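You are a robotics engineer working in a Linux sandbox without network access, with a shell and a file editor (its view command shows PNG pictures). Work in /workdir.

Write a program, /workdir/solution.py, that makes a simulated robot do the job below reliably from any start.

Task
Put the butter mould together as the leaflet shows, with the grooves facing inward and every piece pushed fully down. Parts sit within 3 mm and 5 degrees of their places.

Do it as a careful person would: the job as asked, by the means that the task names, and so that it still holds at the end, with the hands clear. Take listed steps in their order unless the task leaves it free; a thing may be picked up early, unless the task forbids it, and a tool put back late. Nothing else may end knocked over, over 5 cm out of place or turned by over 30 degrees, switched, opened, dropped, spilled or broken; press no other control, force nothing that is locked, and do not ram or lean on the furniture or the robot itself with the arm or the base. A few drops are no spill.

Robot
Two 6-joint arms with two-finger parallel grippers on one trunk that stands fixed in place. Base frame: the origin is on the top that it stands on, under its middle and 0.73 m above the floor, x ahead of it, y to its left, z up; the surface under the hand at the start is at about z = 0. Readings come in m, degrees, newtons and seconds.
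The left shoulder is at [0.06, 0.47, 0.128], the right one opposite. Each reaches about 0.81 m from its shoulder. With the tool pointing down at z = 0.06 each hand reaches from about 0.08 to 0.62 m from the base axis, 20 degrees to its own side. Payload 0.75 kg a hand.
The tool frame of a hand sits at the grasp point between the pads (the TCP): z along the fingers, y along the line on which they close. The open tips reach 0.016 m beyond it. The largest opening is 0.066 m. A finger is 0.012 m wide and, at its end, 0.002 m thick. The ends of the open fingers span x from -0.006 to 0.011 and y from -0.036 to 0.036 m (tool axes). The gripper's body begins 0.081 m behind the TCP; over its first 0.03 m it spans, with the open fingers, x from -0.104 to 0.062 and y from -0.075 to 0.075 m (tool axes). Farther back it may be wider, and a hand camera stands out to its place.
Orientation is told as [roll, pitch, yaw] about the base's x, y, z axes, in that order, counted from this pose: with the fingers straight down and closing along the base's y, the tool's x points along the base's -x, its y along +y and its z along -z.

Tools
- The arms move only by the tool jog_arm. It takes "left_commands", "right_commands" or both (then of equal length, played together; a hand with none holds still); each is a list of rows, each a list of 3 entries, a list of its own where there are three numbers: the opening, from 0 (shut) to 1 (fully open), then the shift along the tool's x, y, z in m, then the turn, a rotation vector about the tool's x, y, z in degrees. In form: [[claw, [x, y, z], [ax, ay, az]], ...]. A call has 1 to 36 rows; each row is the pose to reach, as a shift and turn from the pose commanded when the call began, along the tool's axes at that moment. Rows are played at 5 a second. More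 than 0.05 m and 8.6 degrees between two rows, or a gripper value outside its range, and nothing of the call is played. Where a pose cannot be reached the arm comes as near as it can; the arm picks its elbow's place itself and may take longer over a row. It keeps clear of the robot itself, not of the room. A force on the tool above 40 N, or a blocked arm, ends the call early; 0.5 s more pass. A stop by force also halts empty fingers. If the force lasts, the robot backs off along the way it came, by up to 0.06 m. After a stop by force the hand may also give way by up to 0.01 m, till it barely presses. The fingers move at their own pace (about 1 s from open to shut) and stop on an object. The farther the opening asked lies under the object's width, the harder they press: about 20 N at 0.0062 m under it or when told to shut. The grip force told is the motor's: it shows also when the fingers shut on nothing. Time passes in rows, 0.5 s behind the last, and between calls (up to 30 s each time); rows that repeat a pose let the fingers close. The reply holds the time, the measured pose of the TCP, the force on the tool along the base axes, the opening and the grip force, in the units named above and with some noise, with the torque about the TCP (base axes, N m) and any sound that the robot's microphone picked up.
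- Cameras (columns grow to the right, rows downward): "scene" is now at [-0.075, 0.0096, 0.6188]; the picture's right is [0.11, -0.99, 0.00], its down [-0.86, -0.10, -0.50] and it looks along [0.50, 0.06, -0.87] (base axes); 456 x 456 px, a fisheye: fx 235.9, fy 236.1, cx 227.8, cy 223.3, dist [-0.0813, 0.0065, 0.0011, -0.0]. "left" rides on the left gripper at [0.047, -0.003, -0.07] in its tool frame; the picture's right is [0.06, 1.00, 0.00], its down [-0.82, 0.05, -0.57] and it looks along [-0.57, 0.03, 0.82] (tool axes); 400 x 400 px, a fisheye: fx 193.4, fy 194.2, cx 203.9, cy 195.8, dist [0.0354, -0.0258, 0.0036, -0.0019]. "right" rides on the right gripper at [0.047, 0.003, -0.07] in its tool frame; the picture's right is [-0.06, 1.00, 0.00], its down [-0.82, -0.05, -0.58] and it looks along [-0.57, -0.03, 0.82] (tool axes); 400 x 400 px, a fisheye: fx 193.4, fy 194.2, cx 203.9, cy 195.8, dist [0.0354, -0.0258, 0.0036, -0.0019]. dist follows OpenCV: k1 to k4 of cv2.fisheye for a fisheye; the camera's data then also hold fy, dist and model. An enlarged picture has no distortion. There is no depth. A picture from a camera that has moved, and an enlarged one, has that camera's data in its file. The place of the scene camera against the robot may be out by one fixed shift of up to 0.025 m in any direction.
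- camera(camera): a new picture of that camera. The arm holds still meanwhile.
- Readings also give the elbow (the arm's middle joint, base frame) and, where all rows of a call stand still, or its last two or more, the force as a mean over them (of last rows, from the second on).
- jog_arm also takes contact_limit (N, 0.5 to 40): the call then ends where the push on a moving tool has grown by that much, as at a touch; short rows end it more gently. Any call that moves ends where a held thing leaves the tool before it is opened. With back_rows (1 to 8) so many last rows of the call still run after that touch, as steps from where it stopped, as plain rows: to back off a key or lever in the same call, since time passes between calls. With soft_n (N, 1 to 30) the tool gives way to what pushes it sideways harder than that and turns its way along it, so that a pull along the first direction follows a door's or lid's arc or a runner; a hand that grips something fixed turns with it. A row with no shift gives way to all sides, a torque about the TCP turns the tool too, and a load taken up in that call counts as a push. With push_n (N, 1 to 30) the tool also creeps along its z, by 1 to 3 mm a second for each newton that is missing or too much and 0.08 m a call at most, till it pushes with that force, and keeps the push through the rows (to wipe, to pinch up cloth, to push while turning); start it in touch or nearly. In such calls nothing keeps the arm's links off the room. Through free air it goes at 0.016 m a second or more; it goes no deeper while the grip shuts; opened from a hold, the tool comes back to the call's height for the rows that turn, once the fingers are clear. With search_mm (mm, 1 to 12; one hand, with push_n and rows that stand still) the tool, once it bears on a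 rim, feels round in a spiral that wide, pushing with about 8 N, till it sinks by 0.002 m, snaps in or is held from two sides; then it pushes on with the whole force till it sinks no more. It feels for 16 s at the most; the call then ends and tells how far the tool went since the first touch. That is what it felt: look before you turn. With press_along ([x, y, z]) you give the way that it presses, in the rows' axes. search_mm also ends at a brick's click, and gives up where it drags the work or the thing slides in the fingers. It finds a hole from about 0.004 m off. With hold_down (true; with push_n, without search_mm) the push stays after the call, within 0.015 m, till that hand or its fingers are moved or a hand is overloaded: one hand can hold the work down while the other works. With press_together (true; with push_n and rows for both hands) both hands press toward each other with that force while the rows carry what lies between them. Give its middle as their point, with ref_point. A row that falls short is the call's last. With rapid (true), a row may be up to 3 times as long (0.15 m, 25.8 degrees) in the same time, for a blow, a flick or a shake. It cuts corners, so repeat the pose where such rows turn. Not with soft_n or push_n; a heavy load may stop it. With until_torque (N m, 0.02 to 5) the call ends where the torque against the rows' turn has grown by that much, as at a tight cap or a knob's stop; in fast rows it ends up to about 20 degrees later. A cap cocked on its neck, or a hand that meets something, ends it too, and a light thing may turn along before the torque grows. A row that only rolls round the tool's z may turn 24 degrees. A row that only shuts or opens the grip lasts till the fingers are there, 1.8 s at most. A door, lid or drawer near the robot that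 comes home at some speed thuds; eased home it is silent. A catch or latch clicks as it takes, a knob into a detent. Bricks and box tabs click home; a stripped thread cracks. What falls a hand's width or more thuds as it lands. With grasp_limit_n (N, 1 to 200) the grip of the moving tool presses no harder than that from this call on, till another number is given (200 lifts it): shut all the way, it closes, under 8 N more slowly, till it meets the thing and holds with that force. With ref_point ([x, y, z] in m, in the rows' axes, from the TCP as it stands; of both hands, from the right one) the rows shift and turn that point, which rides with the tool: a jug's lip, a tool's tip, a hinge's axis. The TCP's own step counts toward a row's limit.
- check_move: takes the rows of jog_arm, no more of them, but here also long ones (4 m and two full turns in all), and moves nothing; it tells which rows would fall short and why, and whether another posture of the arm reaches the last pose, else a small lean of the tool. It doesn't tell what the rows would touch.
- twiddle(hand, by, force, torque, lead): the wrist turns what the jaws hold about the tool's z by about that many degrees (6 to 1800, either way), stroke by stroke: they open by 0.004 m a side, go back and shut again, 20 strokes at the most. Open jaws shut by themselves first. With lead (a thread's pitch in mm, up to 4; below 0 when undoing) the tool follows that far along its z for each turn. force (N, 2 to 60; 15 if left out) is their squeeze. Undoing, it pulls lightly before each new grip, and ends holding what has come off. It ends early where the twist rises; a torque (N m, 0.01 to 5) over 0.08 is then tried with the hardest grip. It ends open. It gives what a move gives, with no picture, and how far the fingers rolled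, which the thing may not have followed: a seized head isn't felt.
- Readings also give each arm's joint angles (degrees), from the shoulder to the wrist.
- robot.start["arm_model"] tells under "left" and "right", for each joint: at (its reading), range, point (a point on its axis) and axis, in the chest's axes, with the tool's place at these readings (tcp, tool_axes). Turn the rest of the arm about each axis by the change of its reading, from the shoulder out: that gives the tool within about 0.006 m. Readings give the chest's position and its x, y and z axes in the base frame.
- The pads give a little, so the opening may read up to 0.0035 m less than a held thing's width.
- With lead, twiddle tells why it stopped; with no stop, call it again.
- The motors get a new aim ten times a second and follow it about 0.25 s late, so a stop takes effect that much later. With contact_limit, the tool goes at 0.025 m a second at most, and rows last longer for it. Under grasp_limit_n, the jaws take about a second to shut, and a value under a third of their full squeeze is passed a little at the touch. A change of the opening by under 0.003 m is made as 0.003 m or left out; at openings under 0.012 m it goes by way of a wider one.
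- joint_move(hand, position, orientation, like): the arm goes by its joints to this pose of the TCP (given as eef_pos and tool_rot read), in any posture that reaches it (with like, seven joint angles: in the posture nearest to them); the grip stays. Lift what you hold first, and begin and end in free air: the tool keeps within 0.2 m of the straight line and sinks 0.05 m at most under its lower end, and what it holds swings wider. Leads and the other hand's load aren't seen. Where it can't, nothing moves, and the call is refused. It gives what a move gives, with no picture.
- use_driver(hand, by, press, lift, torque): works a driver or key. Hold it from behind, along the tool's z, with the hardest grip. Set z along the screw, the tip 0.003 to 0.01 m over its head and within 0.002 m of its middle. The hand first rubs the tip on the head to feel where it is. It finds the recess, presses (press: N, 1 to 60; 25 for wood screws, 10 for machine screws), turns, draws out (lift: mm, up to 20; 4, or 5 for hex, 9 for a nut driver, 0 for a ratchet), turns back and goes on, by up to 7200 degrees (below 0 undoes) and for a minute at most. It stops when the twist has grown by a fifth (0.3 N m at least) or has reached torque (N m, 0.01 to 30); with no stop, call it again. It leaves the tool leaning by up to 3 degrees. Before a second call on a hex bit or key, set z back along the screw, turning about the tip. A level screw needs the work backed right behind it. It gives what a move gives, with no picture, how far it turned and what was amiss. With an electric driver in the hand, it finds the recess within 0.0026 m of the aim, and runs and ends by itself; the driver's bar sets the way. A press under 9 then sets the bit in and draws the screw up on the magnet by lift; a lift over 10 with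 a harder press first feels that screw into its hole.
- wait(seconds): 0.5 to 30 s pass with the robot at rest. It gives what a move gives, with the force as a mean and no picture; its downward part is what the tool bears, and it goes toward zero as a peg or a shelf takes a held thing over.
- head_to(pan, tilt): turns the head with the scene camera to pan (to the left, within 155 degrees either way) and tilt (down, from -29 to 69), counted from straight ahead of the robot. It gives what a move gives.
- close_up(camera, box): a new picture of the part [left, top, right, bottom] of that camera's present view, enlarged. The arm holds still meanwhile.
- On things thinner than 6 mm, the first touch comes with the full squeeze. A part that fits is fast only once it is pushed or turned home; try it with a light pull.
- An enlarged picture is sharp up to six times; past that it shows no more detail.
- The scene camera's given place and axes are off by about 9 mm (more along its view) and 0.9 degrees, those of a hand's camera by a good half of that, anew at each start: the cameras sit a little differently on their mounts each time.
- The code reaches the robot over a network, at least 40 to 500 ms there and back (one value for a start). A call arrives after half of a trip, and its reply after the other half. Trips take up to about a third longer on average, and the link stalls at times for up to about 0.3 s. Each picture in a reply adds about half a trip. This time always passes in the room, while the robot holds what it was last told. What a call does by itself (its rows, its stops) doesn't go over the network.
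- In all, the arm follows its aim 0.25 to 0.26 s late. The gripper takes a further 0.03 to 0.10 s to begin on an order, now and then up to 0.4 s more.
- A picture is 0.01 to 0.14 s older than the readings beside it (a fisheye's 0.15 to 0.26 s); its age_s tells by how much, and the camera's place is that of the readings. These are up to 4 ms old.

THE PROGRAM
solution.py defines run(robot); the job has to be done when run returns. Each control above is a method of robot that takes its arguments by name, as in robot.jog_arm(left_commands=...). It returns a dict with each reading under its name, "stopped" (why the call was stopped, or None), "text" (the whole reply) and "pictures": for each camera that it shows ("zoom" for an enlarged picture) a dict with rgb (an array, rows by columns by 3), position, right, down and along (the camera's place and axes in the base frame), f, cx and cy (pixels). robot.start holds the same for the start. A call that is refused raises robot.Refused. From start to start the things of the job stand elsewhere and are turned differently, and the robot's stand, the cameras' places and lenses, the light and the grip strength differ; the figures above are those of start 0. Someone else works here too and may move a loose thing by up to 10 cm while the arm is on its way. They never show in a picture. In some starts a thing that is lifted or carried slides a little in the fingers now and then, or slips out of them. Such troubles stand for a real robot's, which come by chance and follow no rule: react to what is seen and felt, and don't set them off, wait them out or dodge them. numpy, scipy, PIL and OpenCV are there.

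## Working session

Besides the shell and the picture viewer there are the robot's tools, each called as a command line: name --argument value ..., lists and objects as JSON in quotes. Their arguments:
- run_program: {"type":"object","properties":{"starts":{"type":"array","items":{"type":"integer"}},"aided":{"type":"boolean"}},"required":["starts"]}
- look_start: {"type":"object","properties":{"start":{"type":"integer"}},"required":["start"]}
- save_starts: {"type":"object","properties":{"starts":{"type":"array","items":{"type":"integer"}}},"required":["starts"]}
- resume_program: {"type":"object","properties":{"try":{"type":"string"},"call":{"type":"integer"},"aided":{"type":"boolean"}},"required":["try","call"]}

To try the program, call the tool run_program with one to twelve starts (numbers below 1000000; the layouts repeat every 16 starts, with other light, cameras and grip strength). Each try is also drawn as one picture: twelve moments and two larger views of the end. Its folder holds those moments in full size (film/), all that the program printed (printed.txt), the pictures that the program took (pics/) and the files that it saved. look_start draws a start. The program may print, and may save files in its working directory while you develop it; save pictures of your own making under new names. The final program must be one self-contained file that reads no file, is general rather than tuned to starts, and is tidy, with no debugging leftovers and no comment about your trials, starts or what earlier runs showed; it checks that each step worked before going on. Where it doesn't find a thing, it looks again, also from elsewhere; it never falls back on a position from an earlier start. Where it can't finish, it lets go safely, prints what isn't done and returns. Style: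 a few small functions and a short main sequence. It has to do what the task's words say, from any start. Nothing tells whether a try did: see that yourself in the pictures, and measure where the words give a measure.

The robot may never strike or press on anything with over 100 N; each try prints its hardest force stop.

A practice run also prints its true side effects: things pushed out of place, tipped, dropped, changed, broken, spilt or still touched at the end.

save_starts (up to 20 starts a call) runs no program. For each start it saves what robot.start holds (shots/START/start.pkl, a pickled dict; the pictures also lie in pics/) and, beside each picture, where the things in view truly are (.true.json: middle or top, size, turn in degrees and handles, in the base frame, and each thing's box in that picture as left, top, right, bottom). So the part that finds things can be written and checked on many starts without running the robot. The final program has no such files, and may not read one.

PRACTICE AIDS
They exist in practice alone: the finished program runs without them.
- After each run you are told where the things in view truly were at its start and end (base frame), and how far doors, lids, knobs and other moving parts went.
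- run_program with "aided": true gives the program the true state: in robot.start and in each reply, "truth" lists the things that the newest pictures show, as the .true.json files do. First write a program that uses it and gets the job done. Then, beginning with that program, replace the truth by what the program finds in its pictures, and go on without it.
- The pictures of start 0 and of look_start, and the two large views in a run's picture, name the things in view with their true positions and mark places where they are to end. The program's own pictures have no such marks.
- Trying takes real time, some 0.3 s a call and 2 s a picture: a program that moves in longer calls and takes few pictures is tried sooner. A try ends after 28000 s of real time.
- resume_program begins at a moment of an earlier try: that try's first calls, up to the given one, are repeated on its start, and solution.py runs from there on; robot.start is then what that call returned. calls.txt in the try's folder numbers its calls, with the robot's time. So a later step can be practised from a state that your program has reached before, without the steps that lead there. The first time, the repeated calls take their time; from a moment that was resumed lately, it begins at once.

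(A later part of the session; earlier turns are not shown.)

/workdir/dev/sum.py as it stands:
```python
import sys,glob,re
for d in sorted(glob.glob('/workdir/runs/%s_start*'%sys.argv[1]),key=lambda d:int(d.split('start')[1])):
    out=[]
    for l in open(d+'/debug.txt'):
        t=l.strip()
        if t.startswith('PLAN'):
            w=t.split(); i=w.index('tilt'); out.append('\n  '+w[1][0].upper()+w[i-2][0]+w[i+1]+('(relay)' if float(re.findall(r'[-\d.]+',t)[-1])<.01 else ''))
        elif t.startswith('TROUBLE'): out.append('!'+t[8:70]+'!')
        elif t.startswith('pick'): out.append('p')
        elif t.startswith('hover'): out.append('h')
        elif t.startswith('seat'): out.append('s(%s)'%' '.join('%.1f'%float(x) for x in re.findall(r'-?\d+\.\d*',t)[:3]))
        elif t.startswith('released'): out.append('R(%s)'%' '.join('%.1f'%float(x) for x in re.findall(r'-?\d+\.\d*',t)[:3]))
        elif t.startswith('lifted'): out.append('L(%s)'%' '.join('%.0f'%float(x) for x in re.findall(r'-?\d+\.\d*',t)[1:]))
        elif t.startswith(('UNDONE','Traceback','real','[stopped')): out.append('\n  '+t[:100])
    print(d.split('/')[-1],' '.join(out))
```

run_program --starts '[16,18,19,20,21,22,23,24]'

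```text
start 16: the program ran to its end; ended at 631 s after 601 calls; force stops 0; side effects: none; picture: runs/020_start16/film.png
truly, at the start (base frame, m): mould base middle [0.247, 0.038, 0.017], turned -171.0 degrees; long mould board middle [0.251, 0.33, 0.036], turned -110.0 degrees; end board middle [0.286, 0.253, 0.032], turned -110.0 degrees; mould yoke middle [0.473, -0.059, 0.026], turned 139.0 degrees; long mould board middle [0.194, 0.35, 0.036], turned -110.0 degrees; end board middle [0.328, 0.365, 0.032], turned -110.0 degrees; mould yoke middle [0.118, -0.127, 0.026], turned -17.0 degrees; butter presser middle [0.396, -0.207, 0.025], turned 45.0 degrees; draining rack middle [0.251, 0.33, 0.008], turned -110.0 degrees; leaflet middle [0.649, 0.13, 0.133], turned -92.0 degrees
truly, at the end (base frame, m): mould base middle [0.247, 0.038, 0.017], turned -171.0 degrees; long mould board middle [0.252, 0.004, 0.05], turned -172.0 degrees; end board middle [0.306, 0.047, 0.054], turned 99.0 degrees; mould yoke middle [0.167, 0.027, 0.071], turned -172.0 degrees; long mould board middle [0.242, 0.072, 0.05], turned 8.0 degrees; end board middle [0.188, 0.029, 0.054], turned 98.0 degrees; mould yoke middle [0.326, 0.05, 0.071], turned 8.0 degrees; butter presser middle [0.246, 0.038, 0.093], turned -171.0 degrees; draining rack middle [0.25, 0.33, 0.008], turned -110.0 degrees
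TROUBLE cannot get over the yoke
TROUBLE cannot get over the yoke
UNDONE []
real 703 s, cpu 103 s, calls 602

start 18: the program ran to its end; ended at 95 s after 77 calls; force stops 0; side effects: bm side1 is still touched; picture: runs/020_start18/film.png
truly, at the start (base frame, m): mould base middle [0.236, -0.158, 0.017], turned -55.0 degrees; long mould board middle [0.15, 0.229, 0.036], turned -110.0 degrees; end board middle [0.187, 0.152, 0.032], turned -110.0 degrees; mould yoke middle [0.447, -0.417, 0.026], turned 71.0 degrees; long mould board middle [0.094, 0.249, 0.036], turned -110.0 degrees; end board middle [0.227, 0.265, 0.032], turned -110.0 degrees; mould yoke middle [0.01, -0.293, 0.026], turned -66.0 degrees; butter presser middle [0.227, -0.37, 0.025], turned 2.0 degrees; leaflet middle [0.507, -0.122, 0.133], turned -84.0 degrees; draining rack middle [0.15, 0.229, 0.008], turned -110.0 degrees
truly, at the end (base frame, m): mould base middle [0.236, -0.158, 0.017], turned -55.0 degrees; long mould board middle [0.15, 0.229, 0.036], turned -110.0 degrees; end board middle [0.187, 0.152, 0.032], turned -110.0 degrees; mould yoke middle [0.447, -0.417, 0.026], turned 71.0 degrees; long mould board middle [0.094, 0.249, 0.078], turned -110.0 degrees; end board middle [0.227, 0.265, 0.032], turned -110.0 degrees; mould yoke middle [0.01, -0.293, 0.026], turned -66.0 degrees; butter presser middle [0.227, -0.37, 0.025], turned 2.0 degrees; draining rack middle [0.15, 0.229, 0.008], turned -110.0 degrees
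TROUBLE no free way for the left arm
TROUBLE no free way for the left arm
TROUBLE no free way for the left arm
TROUBLE no free way for the left arm
UNDONE ['long board', 'long board', 'end board', 'end board', 'yoke', 'yoke', 'presser']
real 107 s, cpu 17 s, calls 78

start 19: the program ran to its end; ended at 491 s after 468 calls; force stops 0; side effects: none; picture: runs/020_start19/film.png
truly, at the start (base frame, m): mould base middle [0.333, 0.048, 0.017], turned -115.0 degrees; long mould board middle [0.267, 0.38, 0.036], turned -91.0 degrees; end board middle [0.326, 0.319, 0.032], turned -91.0 degrees; mould yoke middle [0.109, -0.025, 0.026], turned 17.0 degrees; long mould board middle [0.207, 0.381, 0.036], turned -91.0 degrees; end board middle [0.328, 0.439, 0.032], turned -91.0 degrees; mould yoke middle [0.134, 0.108, 0.026], turned -169.0 degrees; butter presser middle [0.35, -0.269, 0.025], turned 63.0 degrees; draining rack middle [0.267, 0.38, 0.008], turned -91.0 degrees; leaflet middle [0.606, 0.1, 0.133], turned -81.0 degrees
truly, at the end (base frame, m): mould base middle [0.333, 0.048, 0.017], turned -115.0 degrees; long mould board middle [0.364, 0.033, 0.05], turned -115.0 degrees; end board middle [0.307, -0.007, 0.054], turned -25.0 degrees; mould yoke middle [0.367, 0.121, 0.071], turned -115.0 degrees; long mould board middle [0.301, 0.063, 0.05], turned 65.0 degrees; end board middle [0.358, 0.102, 0.054], turned -25.0 degrees; mould yoke middle [0.298, -0.025, 0.071], turned 65.0 degrees; butter presser middle [0.334, 0.048, 0.093], turned 65.0 degrees; draining rack middle [0.267, 0.38, 0.008], turned -91.0 degrees
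UNDONE []
real 583 s, cpu 91 s, calls 469

start 20: the program ran to its end; ended at 524 s after 526 calls; force stops 0; side effects: none; picture: runs/020_start20/film.png
truly, at the start (base frame, m): mould base middle [0.265, -0.05, 0.017], turned -90.0 degrees; long mould board middle [0.148, 0.239, 0.036], turned -129.0 degrees; end board middle [0.156, 0.155, 0.032], turned -129.0 degrees; mould yoke middle [0.332, -0.22, 0.026], turned -92.0 degrees; long mould board middle [0.101, 0.277, 0.036], turned -129.0 degrees; end board middle [0.232, 0.248, 0.032], turned -129.0 degrees; mould yoke middle [0.429, -0.198, 0.026], turned -178.0 degrees; butter presser middle [0.423, -0.407, 0.025], turned -116.0 degrees; leaflet middle [0.608, -0.097, 0.133], turned -92.0 degrees; draining rack middle [0.148, 0.239, 0.008], turned -129.0 degrees
truly, at the end (base frame, m): mould base middle [0.265, -0.05, 0.017], turned -90.0 degrees; long mould board middle [0.3, -0.051, 0.05], turned -90.0 degrees; end board middle [0.266, -0.11, 0.054], turned 180.0 degrees; mould yoke middle [0.265, -0.132, 0.071], turned -90.0 degrees; long mould board middle [0.231, -0.051, 0.05], turned 90.0 degrees; end board middle [0.266, 0.01, 0.054], turned 0.0 degrees; mould yoke middle [0.266, 0.03, 0.071], turned 89.0 degrees; butter presser middle [0.266, -0.051, 0.093], turned 90.0 degrees; draining rack middle [0.147, 0.24, 0.008], turned -129.0 degrees
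UNDONE []
real 648 s, cpu 104 s, calls 527

start 21: the program ran to its end; ended at 584 s after 543 calls; force stops 0; side effects: none; picture: runs/020_start21/film.png
truly, at the start (base frame, m): mould base middle [0.198, -0.042, 0.017], turned 94.0 degrees; long mould board middle [0.242, 0.248, 0.036], turned -96.0 degrees; end board middle [0.296, 0.183, 0.032], turned -96.0 degrees; mould yoke middle [0.208, -0.251, 0.026], turned -135.0 degrees; long mould board middle [0.182, 0.254, 0.036], turned -96.0 degrees; end board middle [0.307, 0.302, 0.032], turned -96.0 degrees; mould yoke middle [0.18, -0.353, 0.026], turned 56.0 degrees; butter presser middle [0.345, -0.27, 0.025], turned 128.0 degrees; leaflet middle [0.536, -0.115, 0.133], turned -88.0 degrees; draining rack middle [0.242, 0.248, 0.008], turned -96.0 degrees
truly, at the end (base frame, m): mould base middle [0.198, -0.041, 0.017], turned 94.0 degrees; long mould board middle [0.232, -0.039, 0.05], turned -86.0 degrees; end board middle [0.201, -0.102, 0.054], turned 4.0 degrees; mould yoke middle [0.203, -0.122, 0.071], turned 95.0 degrees; long mould board middle [0.163, -0.045, 0.05], turned 94.0 degrees; end board middle [0.192, 0.018, 0.054], turned 4.0 degrees; mould yoke middle [0.192, 0.039, 0.071], turned 95.0 degrees; butter presser middle [0.199, -0.042, 0.093], turned 94.0 degrees; draining rack middle [0.241, 0.249, 0.008], turned -96.0 degrees
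TROUBLE cannot get over the end board
UNDONE []
real 664 s, cpu 102 s, calls 544

start 22: the program ran to its end; ended at 139 s after 127 calls; force stops 0; side effects: none; picture: runs/020_start22/film.png
truly, at the start (base frame, m): mould base middle [0.224, -0.048, 0.017], turned -81.0 degrees; long mould board middle [0.283, 0.281, 0.036], turned -118.0 degrees; end board middle [0.308, 0.2, 0.032], turned -118.0 degrees; mould yoke middle [0.2, -0.275, 0.026], turned 55.0 degrees; long mould board middle [0.23, 0.309, 0.036], turned -118.0 degrees; end board middle [0.364, 0.307, 0.032], turned -118.0 degrees; mould yoke middle [0.372, -0.35, 0.026], turned -149.0 degrees; butter presser middle [0.393, -0.151, 0.025], turned 105.0 degrees; draining rack middle [0.283, 0.281, 0.008], turned -118.0 degrees; leaflet middle [0.591, -0.076, 0.133], turned -87.0 degrees
truly, at the end (base frame, m): mould base middle [0.224, -0.048, 0.017], turned -81.0 degrees; long mould board middle [0.283, 0.28, 0.036], turned -118.0 degrees; end board middle [0.308, 0.2, 0.032], turned -118.0 degrees; mould yoke middle [0.2, -0.275, 0.026], turned 55.0 degrees; long mould board middle [0.189, -0.054, 0.05], turned 99.0 degrees; end board middle [0.364, 0.307, 0.032], turned -118.0 degrees; mould yoke middle [0.372, -0.35, 0.026], turned -149.0 degrees; butter presser middle [0.393, -0.151, 0.025], turned 105.0 degrees; draining rack middle [0.283, 0.281, 0.008], turned -118.0 degrees
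TROUBLE left arm stopped: stopped in row 5 (left hand): the held thing left the tool; the commanded pose is now the measured one
TROUBLE cannot find ['long board']
TROUBLE cannot find ['long board']
TROUBLE cannot find ['long board']
UNDONE ['long board', 'end board', 'end board', 'yoke', 'yoke', 'presser']
real 157 s, cpu 24 s, calls 128

start 23: the program ran to its end; ended at 584 s after 551 calls; force stops 0; side effects: bm yoke1 is still touched; picture: runs/020_start23/film.png
truly, at the start (base frame, m): mould base middle [0.414, 0.084, 0.017], turned -82.0 degrees; long mould board middle [0.356, 0.374, 0.036], turned -78.0 degrees; end board middle [0.426, 0.327, 0.032], turned -78.0 degrees; mould yoke middle [0.263, -0.013, 0.026], turned 176.0 degrees; long mould board middle [0.297, 0.362, 0.036], turned -78.0 degrees; end board middle [0.402, 0.445, 0.032], turned -78.0 degrees; mould yoke middle [0.18, 0.062, 0.026], turned -173.0 degrees; butter presser middle [0.458, -0.208, 0.025], turned -180.0 degrees; draining rack middle [0.356, 0.374, 0.008], turned -78.0 degrees
truly, at the end (base frame, m): mould base middle [0.414, 0.083, 0.017], turned -82.0 degrees; long mould board middle [0.447, 0.089, 0.05], turned -82.0 degrees; end board middle [0.422, 0.024, 0.054], turned 9.0 degrees; mould yoke middle [0.402, 0.164, 0.071], turned -81.0 degrees; long mould board middle [0.379, 0.078, 0.05], turned 98.0 degrees; end board middle [0.405, 0.143, 0.054], turned 9.0 degrees; mould yoke middle [0.162, 0.009, 0.182], turned -171.0 degrees; butter presser middle [0.458, -0.208, 0.025], turned -180.0 degrees; draining rack middle [0.354, 0.374, 0.008], turned -78.0 degrees
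TROUBLE the long board does not go in
TROUBLE right arm refused to move: it found no way there; nothing moved
TROUBLE right arm refused to move: it found no way there; nothing moved
TROUBLE right arm refused to move: it found no way there; nothing moved
UNDONE ['end board', 'yoke', 'presser']
real 710 s, cpu 101 s, calls 552

start 24: the program ran to its end; ended at 565 s after 536 calls; force stops 0; side effects: none; picture: runs/020_start24/film.png
truly, at the start (base frame, m): mould base middle [0.297, -0.034, 0.017], turned -86.0 degrees; long mould board middle [0.241, 0.301, 0.036], turned -104.0 degrees; end board middle [0.284, 0.228, 0.032], turned -104.0 degrees; mould yoke middle [0.187, -0.272, 0.026], turned 74.0 degrees; long mould board middle [0.183, 0.316, 0.036], turned -104.0 degrees; end board middle [0.314, 0.344, 0.032], turned -104.0 degrees; mould yoke middle [0.453, -0.059, 0.026], turned -39.0 degrees; butter presser middle [0.433, -0.242, 0.025], turned 171.0 degrees; draining rack middle [0.241, 0.301, 0.008], turned -104.0 degrees; leaflet middle [0.635, 0.047, 0.133], turned -91.0 degrees
truly, at the end (base frame, m): mould base middle [0.297, -0.034, 0.017], turned -86.0 degrees; long mould board middle [0.331, -0.032, 0.05], turned -87.0 degrees; end board middle [0.301, -0.094, 0.054], turned -177.0 degrees; mould yoke middle [0.301, -0.115, 0.071], turned 94.0 degrees; long mould board middle [0.263, -0.037, 0.05], turned 93.0 degrees; end board middle [0.293, 0.025, 0.054], turned 4.0 degrees; mould yoke middle [0.293, 0.046, 0.071], turned -87.0 degrees; butter presser middle [0.297, -0.035, 0.093], turned -87.0 degrees; draining rack middle [0.24, 0.301, 0.008], turned -104.0 degrees
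UNDONE []
real 696 s, cpu 106 s, calls 537
```

```bash
cd /workdir; sed -i "s/out.append('L(%s)'%' '.join('%.0f'%float(x) for x in re.findall(r'-?\\\\d+\\\\.\\\\d\*',t)\[1:\]))/out.append('L%.0f'%max(abs(float(x)) for x in re.findall(r'-?\\\\d+\\\\.\\\\d*',t)[1:]))/" dev/sum.py; python dev/sum.py 020 | grep -v "real\|UNDONE \[\]"
```

```text
020_start16 
  Ll0 p p L2 h h s(-1.9 -0.6 4.4) h h s(-0.7 0.3 0.2) R(-0.7 -0.0 0.1) 
  Ll0 p p L1 h h s(2.1 0.7 4.4) h h s(0.5 0.3 0.5) R(0.5 0.5 0.4) 
  El0 p p L2 h h s(1.3 -0.5 0.5) R(1.2 -1.1 0.4) 
  El0 p p L1 h h s(1.6 0.0 0.8) R(0.5 -0.4 -0.1) 
  Yr10 p p p p !cannot get over the yoke! 
  Yr10 p p p p !cannot get over the yoke! 
  Yr10 p p p L2 h h s(-0.4 -0.7 -0.8) R(0.1 -0.4 -1.0) 
  Yl10 p p p L4 h h s(1.9 0.3 -0.5) R(0.5 0.7 -1.2) 
  Pr10 p p L3 h h s(1.0 0.1 0.5) R(0.7 0.2 0.3) 
020_start18 
  Ll30 p p p L3 !no free way for the left arm! 
  Ll30 !no free way for the left arm! 
  Ll30 !no free way for the left arm! 
  Ll30 !no free way for the left arm! 
  UNDONE ['long board', 'long board', 'end board', 'end board', 'yoke', 'yoke', 'presser'] 
020_start19 
  Ll0 p p L2 h h s(0.2 0.2 0.1) R(0.2 0.6 0.3) 
  Ll0 p p L2 h h s(0.6 0.7 0.1) R(0.5 -0.4 -0.2) 
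  El0 p p L2 h h s(1.6 0.2 0.1) R(-1.1 -0.2 0.1) 
  El10 p p L2 h h s(0.5 -0.1 0.4) R(1.1 0.3 0.1) 
  Yl10 p p p L2 h h s(-0.3 0.5 -0.7) R(-0.6 0.3 -1.1) 
  Yl10 p p p p L2 h h s(0.9 0.3 -0.4) R(1.2 0.1 -0.2) 
  Pr20 p p L1 h h s(-0.7 -0.1 1.0) R(-0.8 0.0 0.7) 
020_start20 
  Ll10 p p L2 h h s(-0.6 0.4 -0.3) R(-0.7 0.2 -0.4) 
  Ll10 p p L3 h h s(3.2 -0.5 4.2) h s(-0.3 -0.2 -0.1) R(-0.3 -0.6 -0.1) 
  El0 p p L9 h h h s(-0.1 0.2 0.1) R(-0.2 -0.3 0.3) 
  Er20 p p L2 h h s(-3.2 -1.7 52.5) h h s(-4.6 -2.2 52.7) h h s(-0.2 0.8 0.9) R(-0.6 -0.4 -0.3) 
  Yr0 p p L2 h h s(-0.1 -1.2 -0.8) R(0.4 -1.4 -1.1) 
  Yr10 p p L2 h h s(0.7 1.0 1.5) R(-0.4 2.3 -1.0) 
  Pr0 p p L1 h s(0.5 -0.4 1.1) R(-0.7 0.5 0.8) 
020_start21 
  Ll0 p p L3 h h s(-3.6 0.8 3.7) h s(-0.1 0.5 -0.3) R(0.0 0.6 -0.0) 
  Ll10 p p L2 h h s(-0.7 -1.4 4.0) h s(0.6 -0.3 0.2) R(0.6 0.1 0.2) 
  El0 p p L2 h h s(-0.6 0.4 0.9) R(-1.0 0.4 0.4) 
  El0(relay) p p L2 
  Er0 p p p p !cannot get over the end board! 
  Er0 p p L1 h h s(-0.2 -1.5 0.1) R(0.3 -0.7 -0.1) 
  Yr0 p p p p L1 h h s(-0.8 -0.9 -0.6) R(-0.6 -0.9 -0.7) 
  Yr0 p p p L2 h s(-0.0 -0.5 -0.4) R(0.1 2.3 -1.1) 
  Pr0 p p L3 h h s(1.0 0.8 1.0) R(0.8 0.9 1.0) 
020_start22 
  Ll10 p p L2 h h s(-0.7 1.2 0.1) R(-0.5 0.3 0.2) 
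  Ll10 p p 
  [stopped] 104 stopped in row 5 (left hand): the held thing left the tool; the commanded pose is now  !left arm stopped: stopped in row 5 (left hand): the held thing! !cannot find ['long board']! !cannot find ['long board']! !cannot find ['long board']! 
  UNDONE ['long board', 'end board', 'end board', 'yoke', 'yoke', 'presser'] 
020_start23 
  Ll0 p p p L1 h h s(-3.0 -0.8 4.2) h s(-0.2 0.2 0.3) R(-0.2 0.4 0.1) 
  Ll10 p p L2 h h s(1.9 -0.2 3.3) h s(3.1 0.5 3.3) h s(2.6 -0.1 3.2) h h s(2.3 1.2 3.2) h s(2.8 1.1 3.2) h h s(1.4 -0.3 3.2) h s(2.3 -0.3 3.2) !the long board does not go in! 
  Ll1 h h s(2.6 -0.2 3.4) h s(-0.0 -0.4 -0.7) R(-0.5 -0.3 -0.4) 
  El0 p p L2 h h s(-0.6 -0.9 -0.1) R(-0.8 0.5 0.4) 
  El20 p p L1 h h s(-0.7 0.3 0.5) R(-0.5 0.9 0.3) 
  Yl0 p p L3 h h s(0.7 0.1 -0.6) R(0.6 -0.1 -0.7) 
  Yr20 p p L4 !right arm refused to move: it found no way there; nothing move! 
  Yr19 !right arm refused to move: it found no way there; nothing move! 
  Yr19 !right arm refused to move: it found no way there; nothing move! 
  UNDONE ['end board', 'yoke', 'presser'] 
020_start24 
  Ll10 p p L2 h h s(-0.2 0.7 0.4) R(-0.4 -0.0 0.3) 
  Ll10 p p L3 h h s(2.6 0.7 3.9) h s(2.9 0.7 3.8) h s(0.1 0.6 -0.1) R(0.2 1.0 -0.2) 
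  El0 p p p L2 h h s(-0.2 0.3 3.6) h s(0.9 0.2 0.4) R(-0.8 -0.1 0.2) 
  El0(relay) p p L7 
  Er0 p p L1 h h s(0.6 1.0 -0.3) R(0.5 -0.2 -0.4) 
  Yr0 p p L2 h h s(-0.0 1.5 -1.0) R(-0.5 1.2 -1.0) 
  Yr20 p p L2 h h s(-1.3 0.2 -0.8) R(-0.9 0.8 -0.9) 
  Pr0 p p L2 h h s(0.3 0.3 0.6) R(0.4 -0.1 0.4) 
```

```bash
cd /workdir; awk '/PLAN/{n++} n==2' runs/020_start23/debug.txt | cut -c1-175 | sed -n 8,48p; echo; grep -B14 -m1 "cannot get over" runs/020_start16/debug.txt | cut -c1-150
```

```text
  lifted 0.937984496124031 [-2.14  0.04  0.72 -0.03 -0.23  0.34]
    look 133: scene b 480/0.94 l 153/0.93 l 331/0.88 | left b 110/0.98 l 139/0.92 l 145/0.91 | right b 403/0.89 l 252/0.92 l 391/0.89  moved 
  hover [ 3.61  4.77 18.72  1.11 -0.53  0.34] goal [0. 0. 0. 0. 0. 0.]
   arrive 0 [-0.69  3.02 -4.77  0.59  0.61  0.16] 6.7
   arrive 1 [-0.21  0.85 -2.14  0.33  0.28  0.09] 2.19
   arrive 2 [-0.7   0.47 -2.55  0.26  0.05 -0.26] 2.03
   arrive 3 [-0.5  -0.32 -1.64  0.17  0.07  0.13] 1.46
   arrive 4 [ 0.26  0.16  0.29 -0.28  0.27 -0.11] 0.37
    look 147: scene b 400/0.91 l 151/0.93 l 345/0.86 | left b 92/1.00 l 123/0.88 l 145/0.90 | right b 316/0.69 l 252/0.92 l 343/0.86  moved 
  hover [-0.08 -0.66 -1.19 -0.24 -0.06  0.24] goal [-0.  0.  0. -0. -0.  0.]
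   arrive 0 [-0.75 -0.04 -1.28  0.23  0.08  0.06] 1.6
   arrive 1 [-0.21  0.57 -2.16  0.13  0.06  0.08] 1.31
   arrive 2 [ 0.27 -0.35  3.22 -0.19  0.11  0.01] 1.42
   arrive 3 [ 0.48 -0.42  1.28 -0.14 -0.19 -0.11] 1.34
  down [ 0.36  0.15  8.    0.29 -0.25 -0.06] -0.9
  down [ 0.45  0.36  3.36  0.5  -0.55 -0.04] 9.1
    look 161: scene b 349/0.92 l 149/0.93 l 271/0.85 | left b 88/1.00 l 102/0.90 l 146/0.91 | right b 306/0.74 l 252/0.92 l 309/0.90  moved 
  seat [ 1.93 -0.16  3.29 -0.11 -2.04  0.12]
    look 167: scene b 417/0.81 l 149/0.93 l 341/0.86 | left b 93/1.00 l 126/0.87 l 144/0.94 | right b 328/0.67 l 251/0.92 l 349/0.89  moved 
  hover [ 1.3  -0.4   2.27 -0.18 -1.57 -0.2 ] goal [ 0.  0. -0. -0.  0. -0.]
   arrive 0 [ 0.59  0.19  1.45 -0.36  0.06  0.21] 1.66
   arrive 1 [-0.38 -0.51  0.74  0.06 -0.07  0.02] 0.74
  down [ 1.02  0.02  7.4   0.32 -0.25 -0.3 ] 0.4
  down [ 1.75  0.42  3.65  0.52 -0.54 -0.11] 10.3
    look 177: scene b 346/0.91 l 149/0.89 l 270/0.87 | left b 88/0.95 l 98/0.90 l 144/0.97 | right b 302/0.81 l 251/0.90 l 305/0.90  moved 
  seat [ 3.06  0.48  3.28 -0.09 -2.09 -0.27]
    look 183: scene b 415/0.80 l 149/0.94 l 335/0.85 | left b 92/1.00 l 126/0.86 l 144/0.96 | right b 328/0.69 l 250/0.93 l 352/0.88  moved 
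  hover [ 2.72  0.1   1.37 -0.16 -1.36 -0.54] goal [ 0.  0. -0.  0.  0.  0.]
   arrive 0 [-0.29  0.12 -0.14  0.13 -0.38 -0.05] 0.42
  down [ 0.73  0.31  6.71  0.42 -0.13 -0.22] 1.4
  down [ 1.37  0.71  3.17  0.63 -0.42 -0.13] 11.8
    look 191: scene b 351/0.91 l 148/0.92 l 264/0.86 | left b 88/0.99 l 95/0.85 l 145/0.93 | right b 301/0.73 l 252/0.90 l 311/0.85  moved 
  seat [ 2.63 -0.09  3.24 -0.23 -2.01 -0.18]
    look 197: scene b 414/0.85 l 149/0.93 l 333/0.85 | left b 92/0.98 l 126/0.88 l 145/0.95 | right b 324/0.69 l 251/0.93 l 351/0.90  moved 
  hover [ 3.39  0.52  2.82  0.06 -1.66 -0.33] goal [-0.  0.  0.  0.  0.  0.]
   arrive 0 [-0.37  0.18 -0.64  0.02  0.25 -0.25] 1.86
   arrive 1 [ 0.62 -0.4   0.45 -0.04  0.07  0.16] 1.43
   arrive 2 [-0.07  0.39 -1.06  0.04  0.17 -0.03] 0.82
    look 207: scene b 404/0.92 l 150/0.95 l 342/0.83 | left b 90/1.00 l 115/0.88 l 145/0.94 | right b 317/0.69 l 250/0.93 l 347/0.88  moved 
  hover [-0.23 -0.11 -1.84  0.04  0.09 -0.09] goal [ 0. -0.  0.  0.  0.  0.]
  down [ 0.61  0.29  6.09  0.24 -0.1   0.06] 0.5

   arrive 2 [ 0.35  0.1   0.08  0.13  0.24 -0.02] 0.31
    look 325: scene y 257/0.93 | right y 118/0.99  moved 
  pick [-1.63 -2.93  2.91 -0.04  0.31  0.05]
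   arrive 0 [ 0.1   0.19  3.41  0.08 -0.32  0.09] 1.92
   arrive 1 [ 0.57 -0.42  1.19  0.21 -0.17  0.04] 0.8
    look 332: scene y 259/0.90 | right y 112/1.00  moved 
  pick [ 3.29  1.42 -2.01  0.1  -0.1  -0.06]
   arrive 0 [-1.03 -0.2  -7.35 -0.43  0.49 -0.14] 4.17
   arrive 1 [ 0.83  0.33  3.41  0.03 -0.04 -0.17] 1.96
   arrive 2 [ 0.48 -0.98 -1.49 -0.05  0.05  0.35] 1.07
    look 341: scene y 252/0.96 | right y 117/0.99  moved 
  pick [-1.57 -4.14  1.12 -0.51  0.01  0.41]
   arrive 0 [ 0.35  0.19  4.44  0.36 -0.24 -0.01] 2.5
   arrive 1 [-0.64  0.68  1.57  0.01 -0.2  -0.05] 1.03
TROUBLE cannot get over the yoke
```

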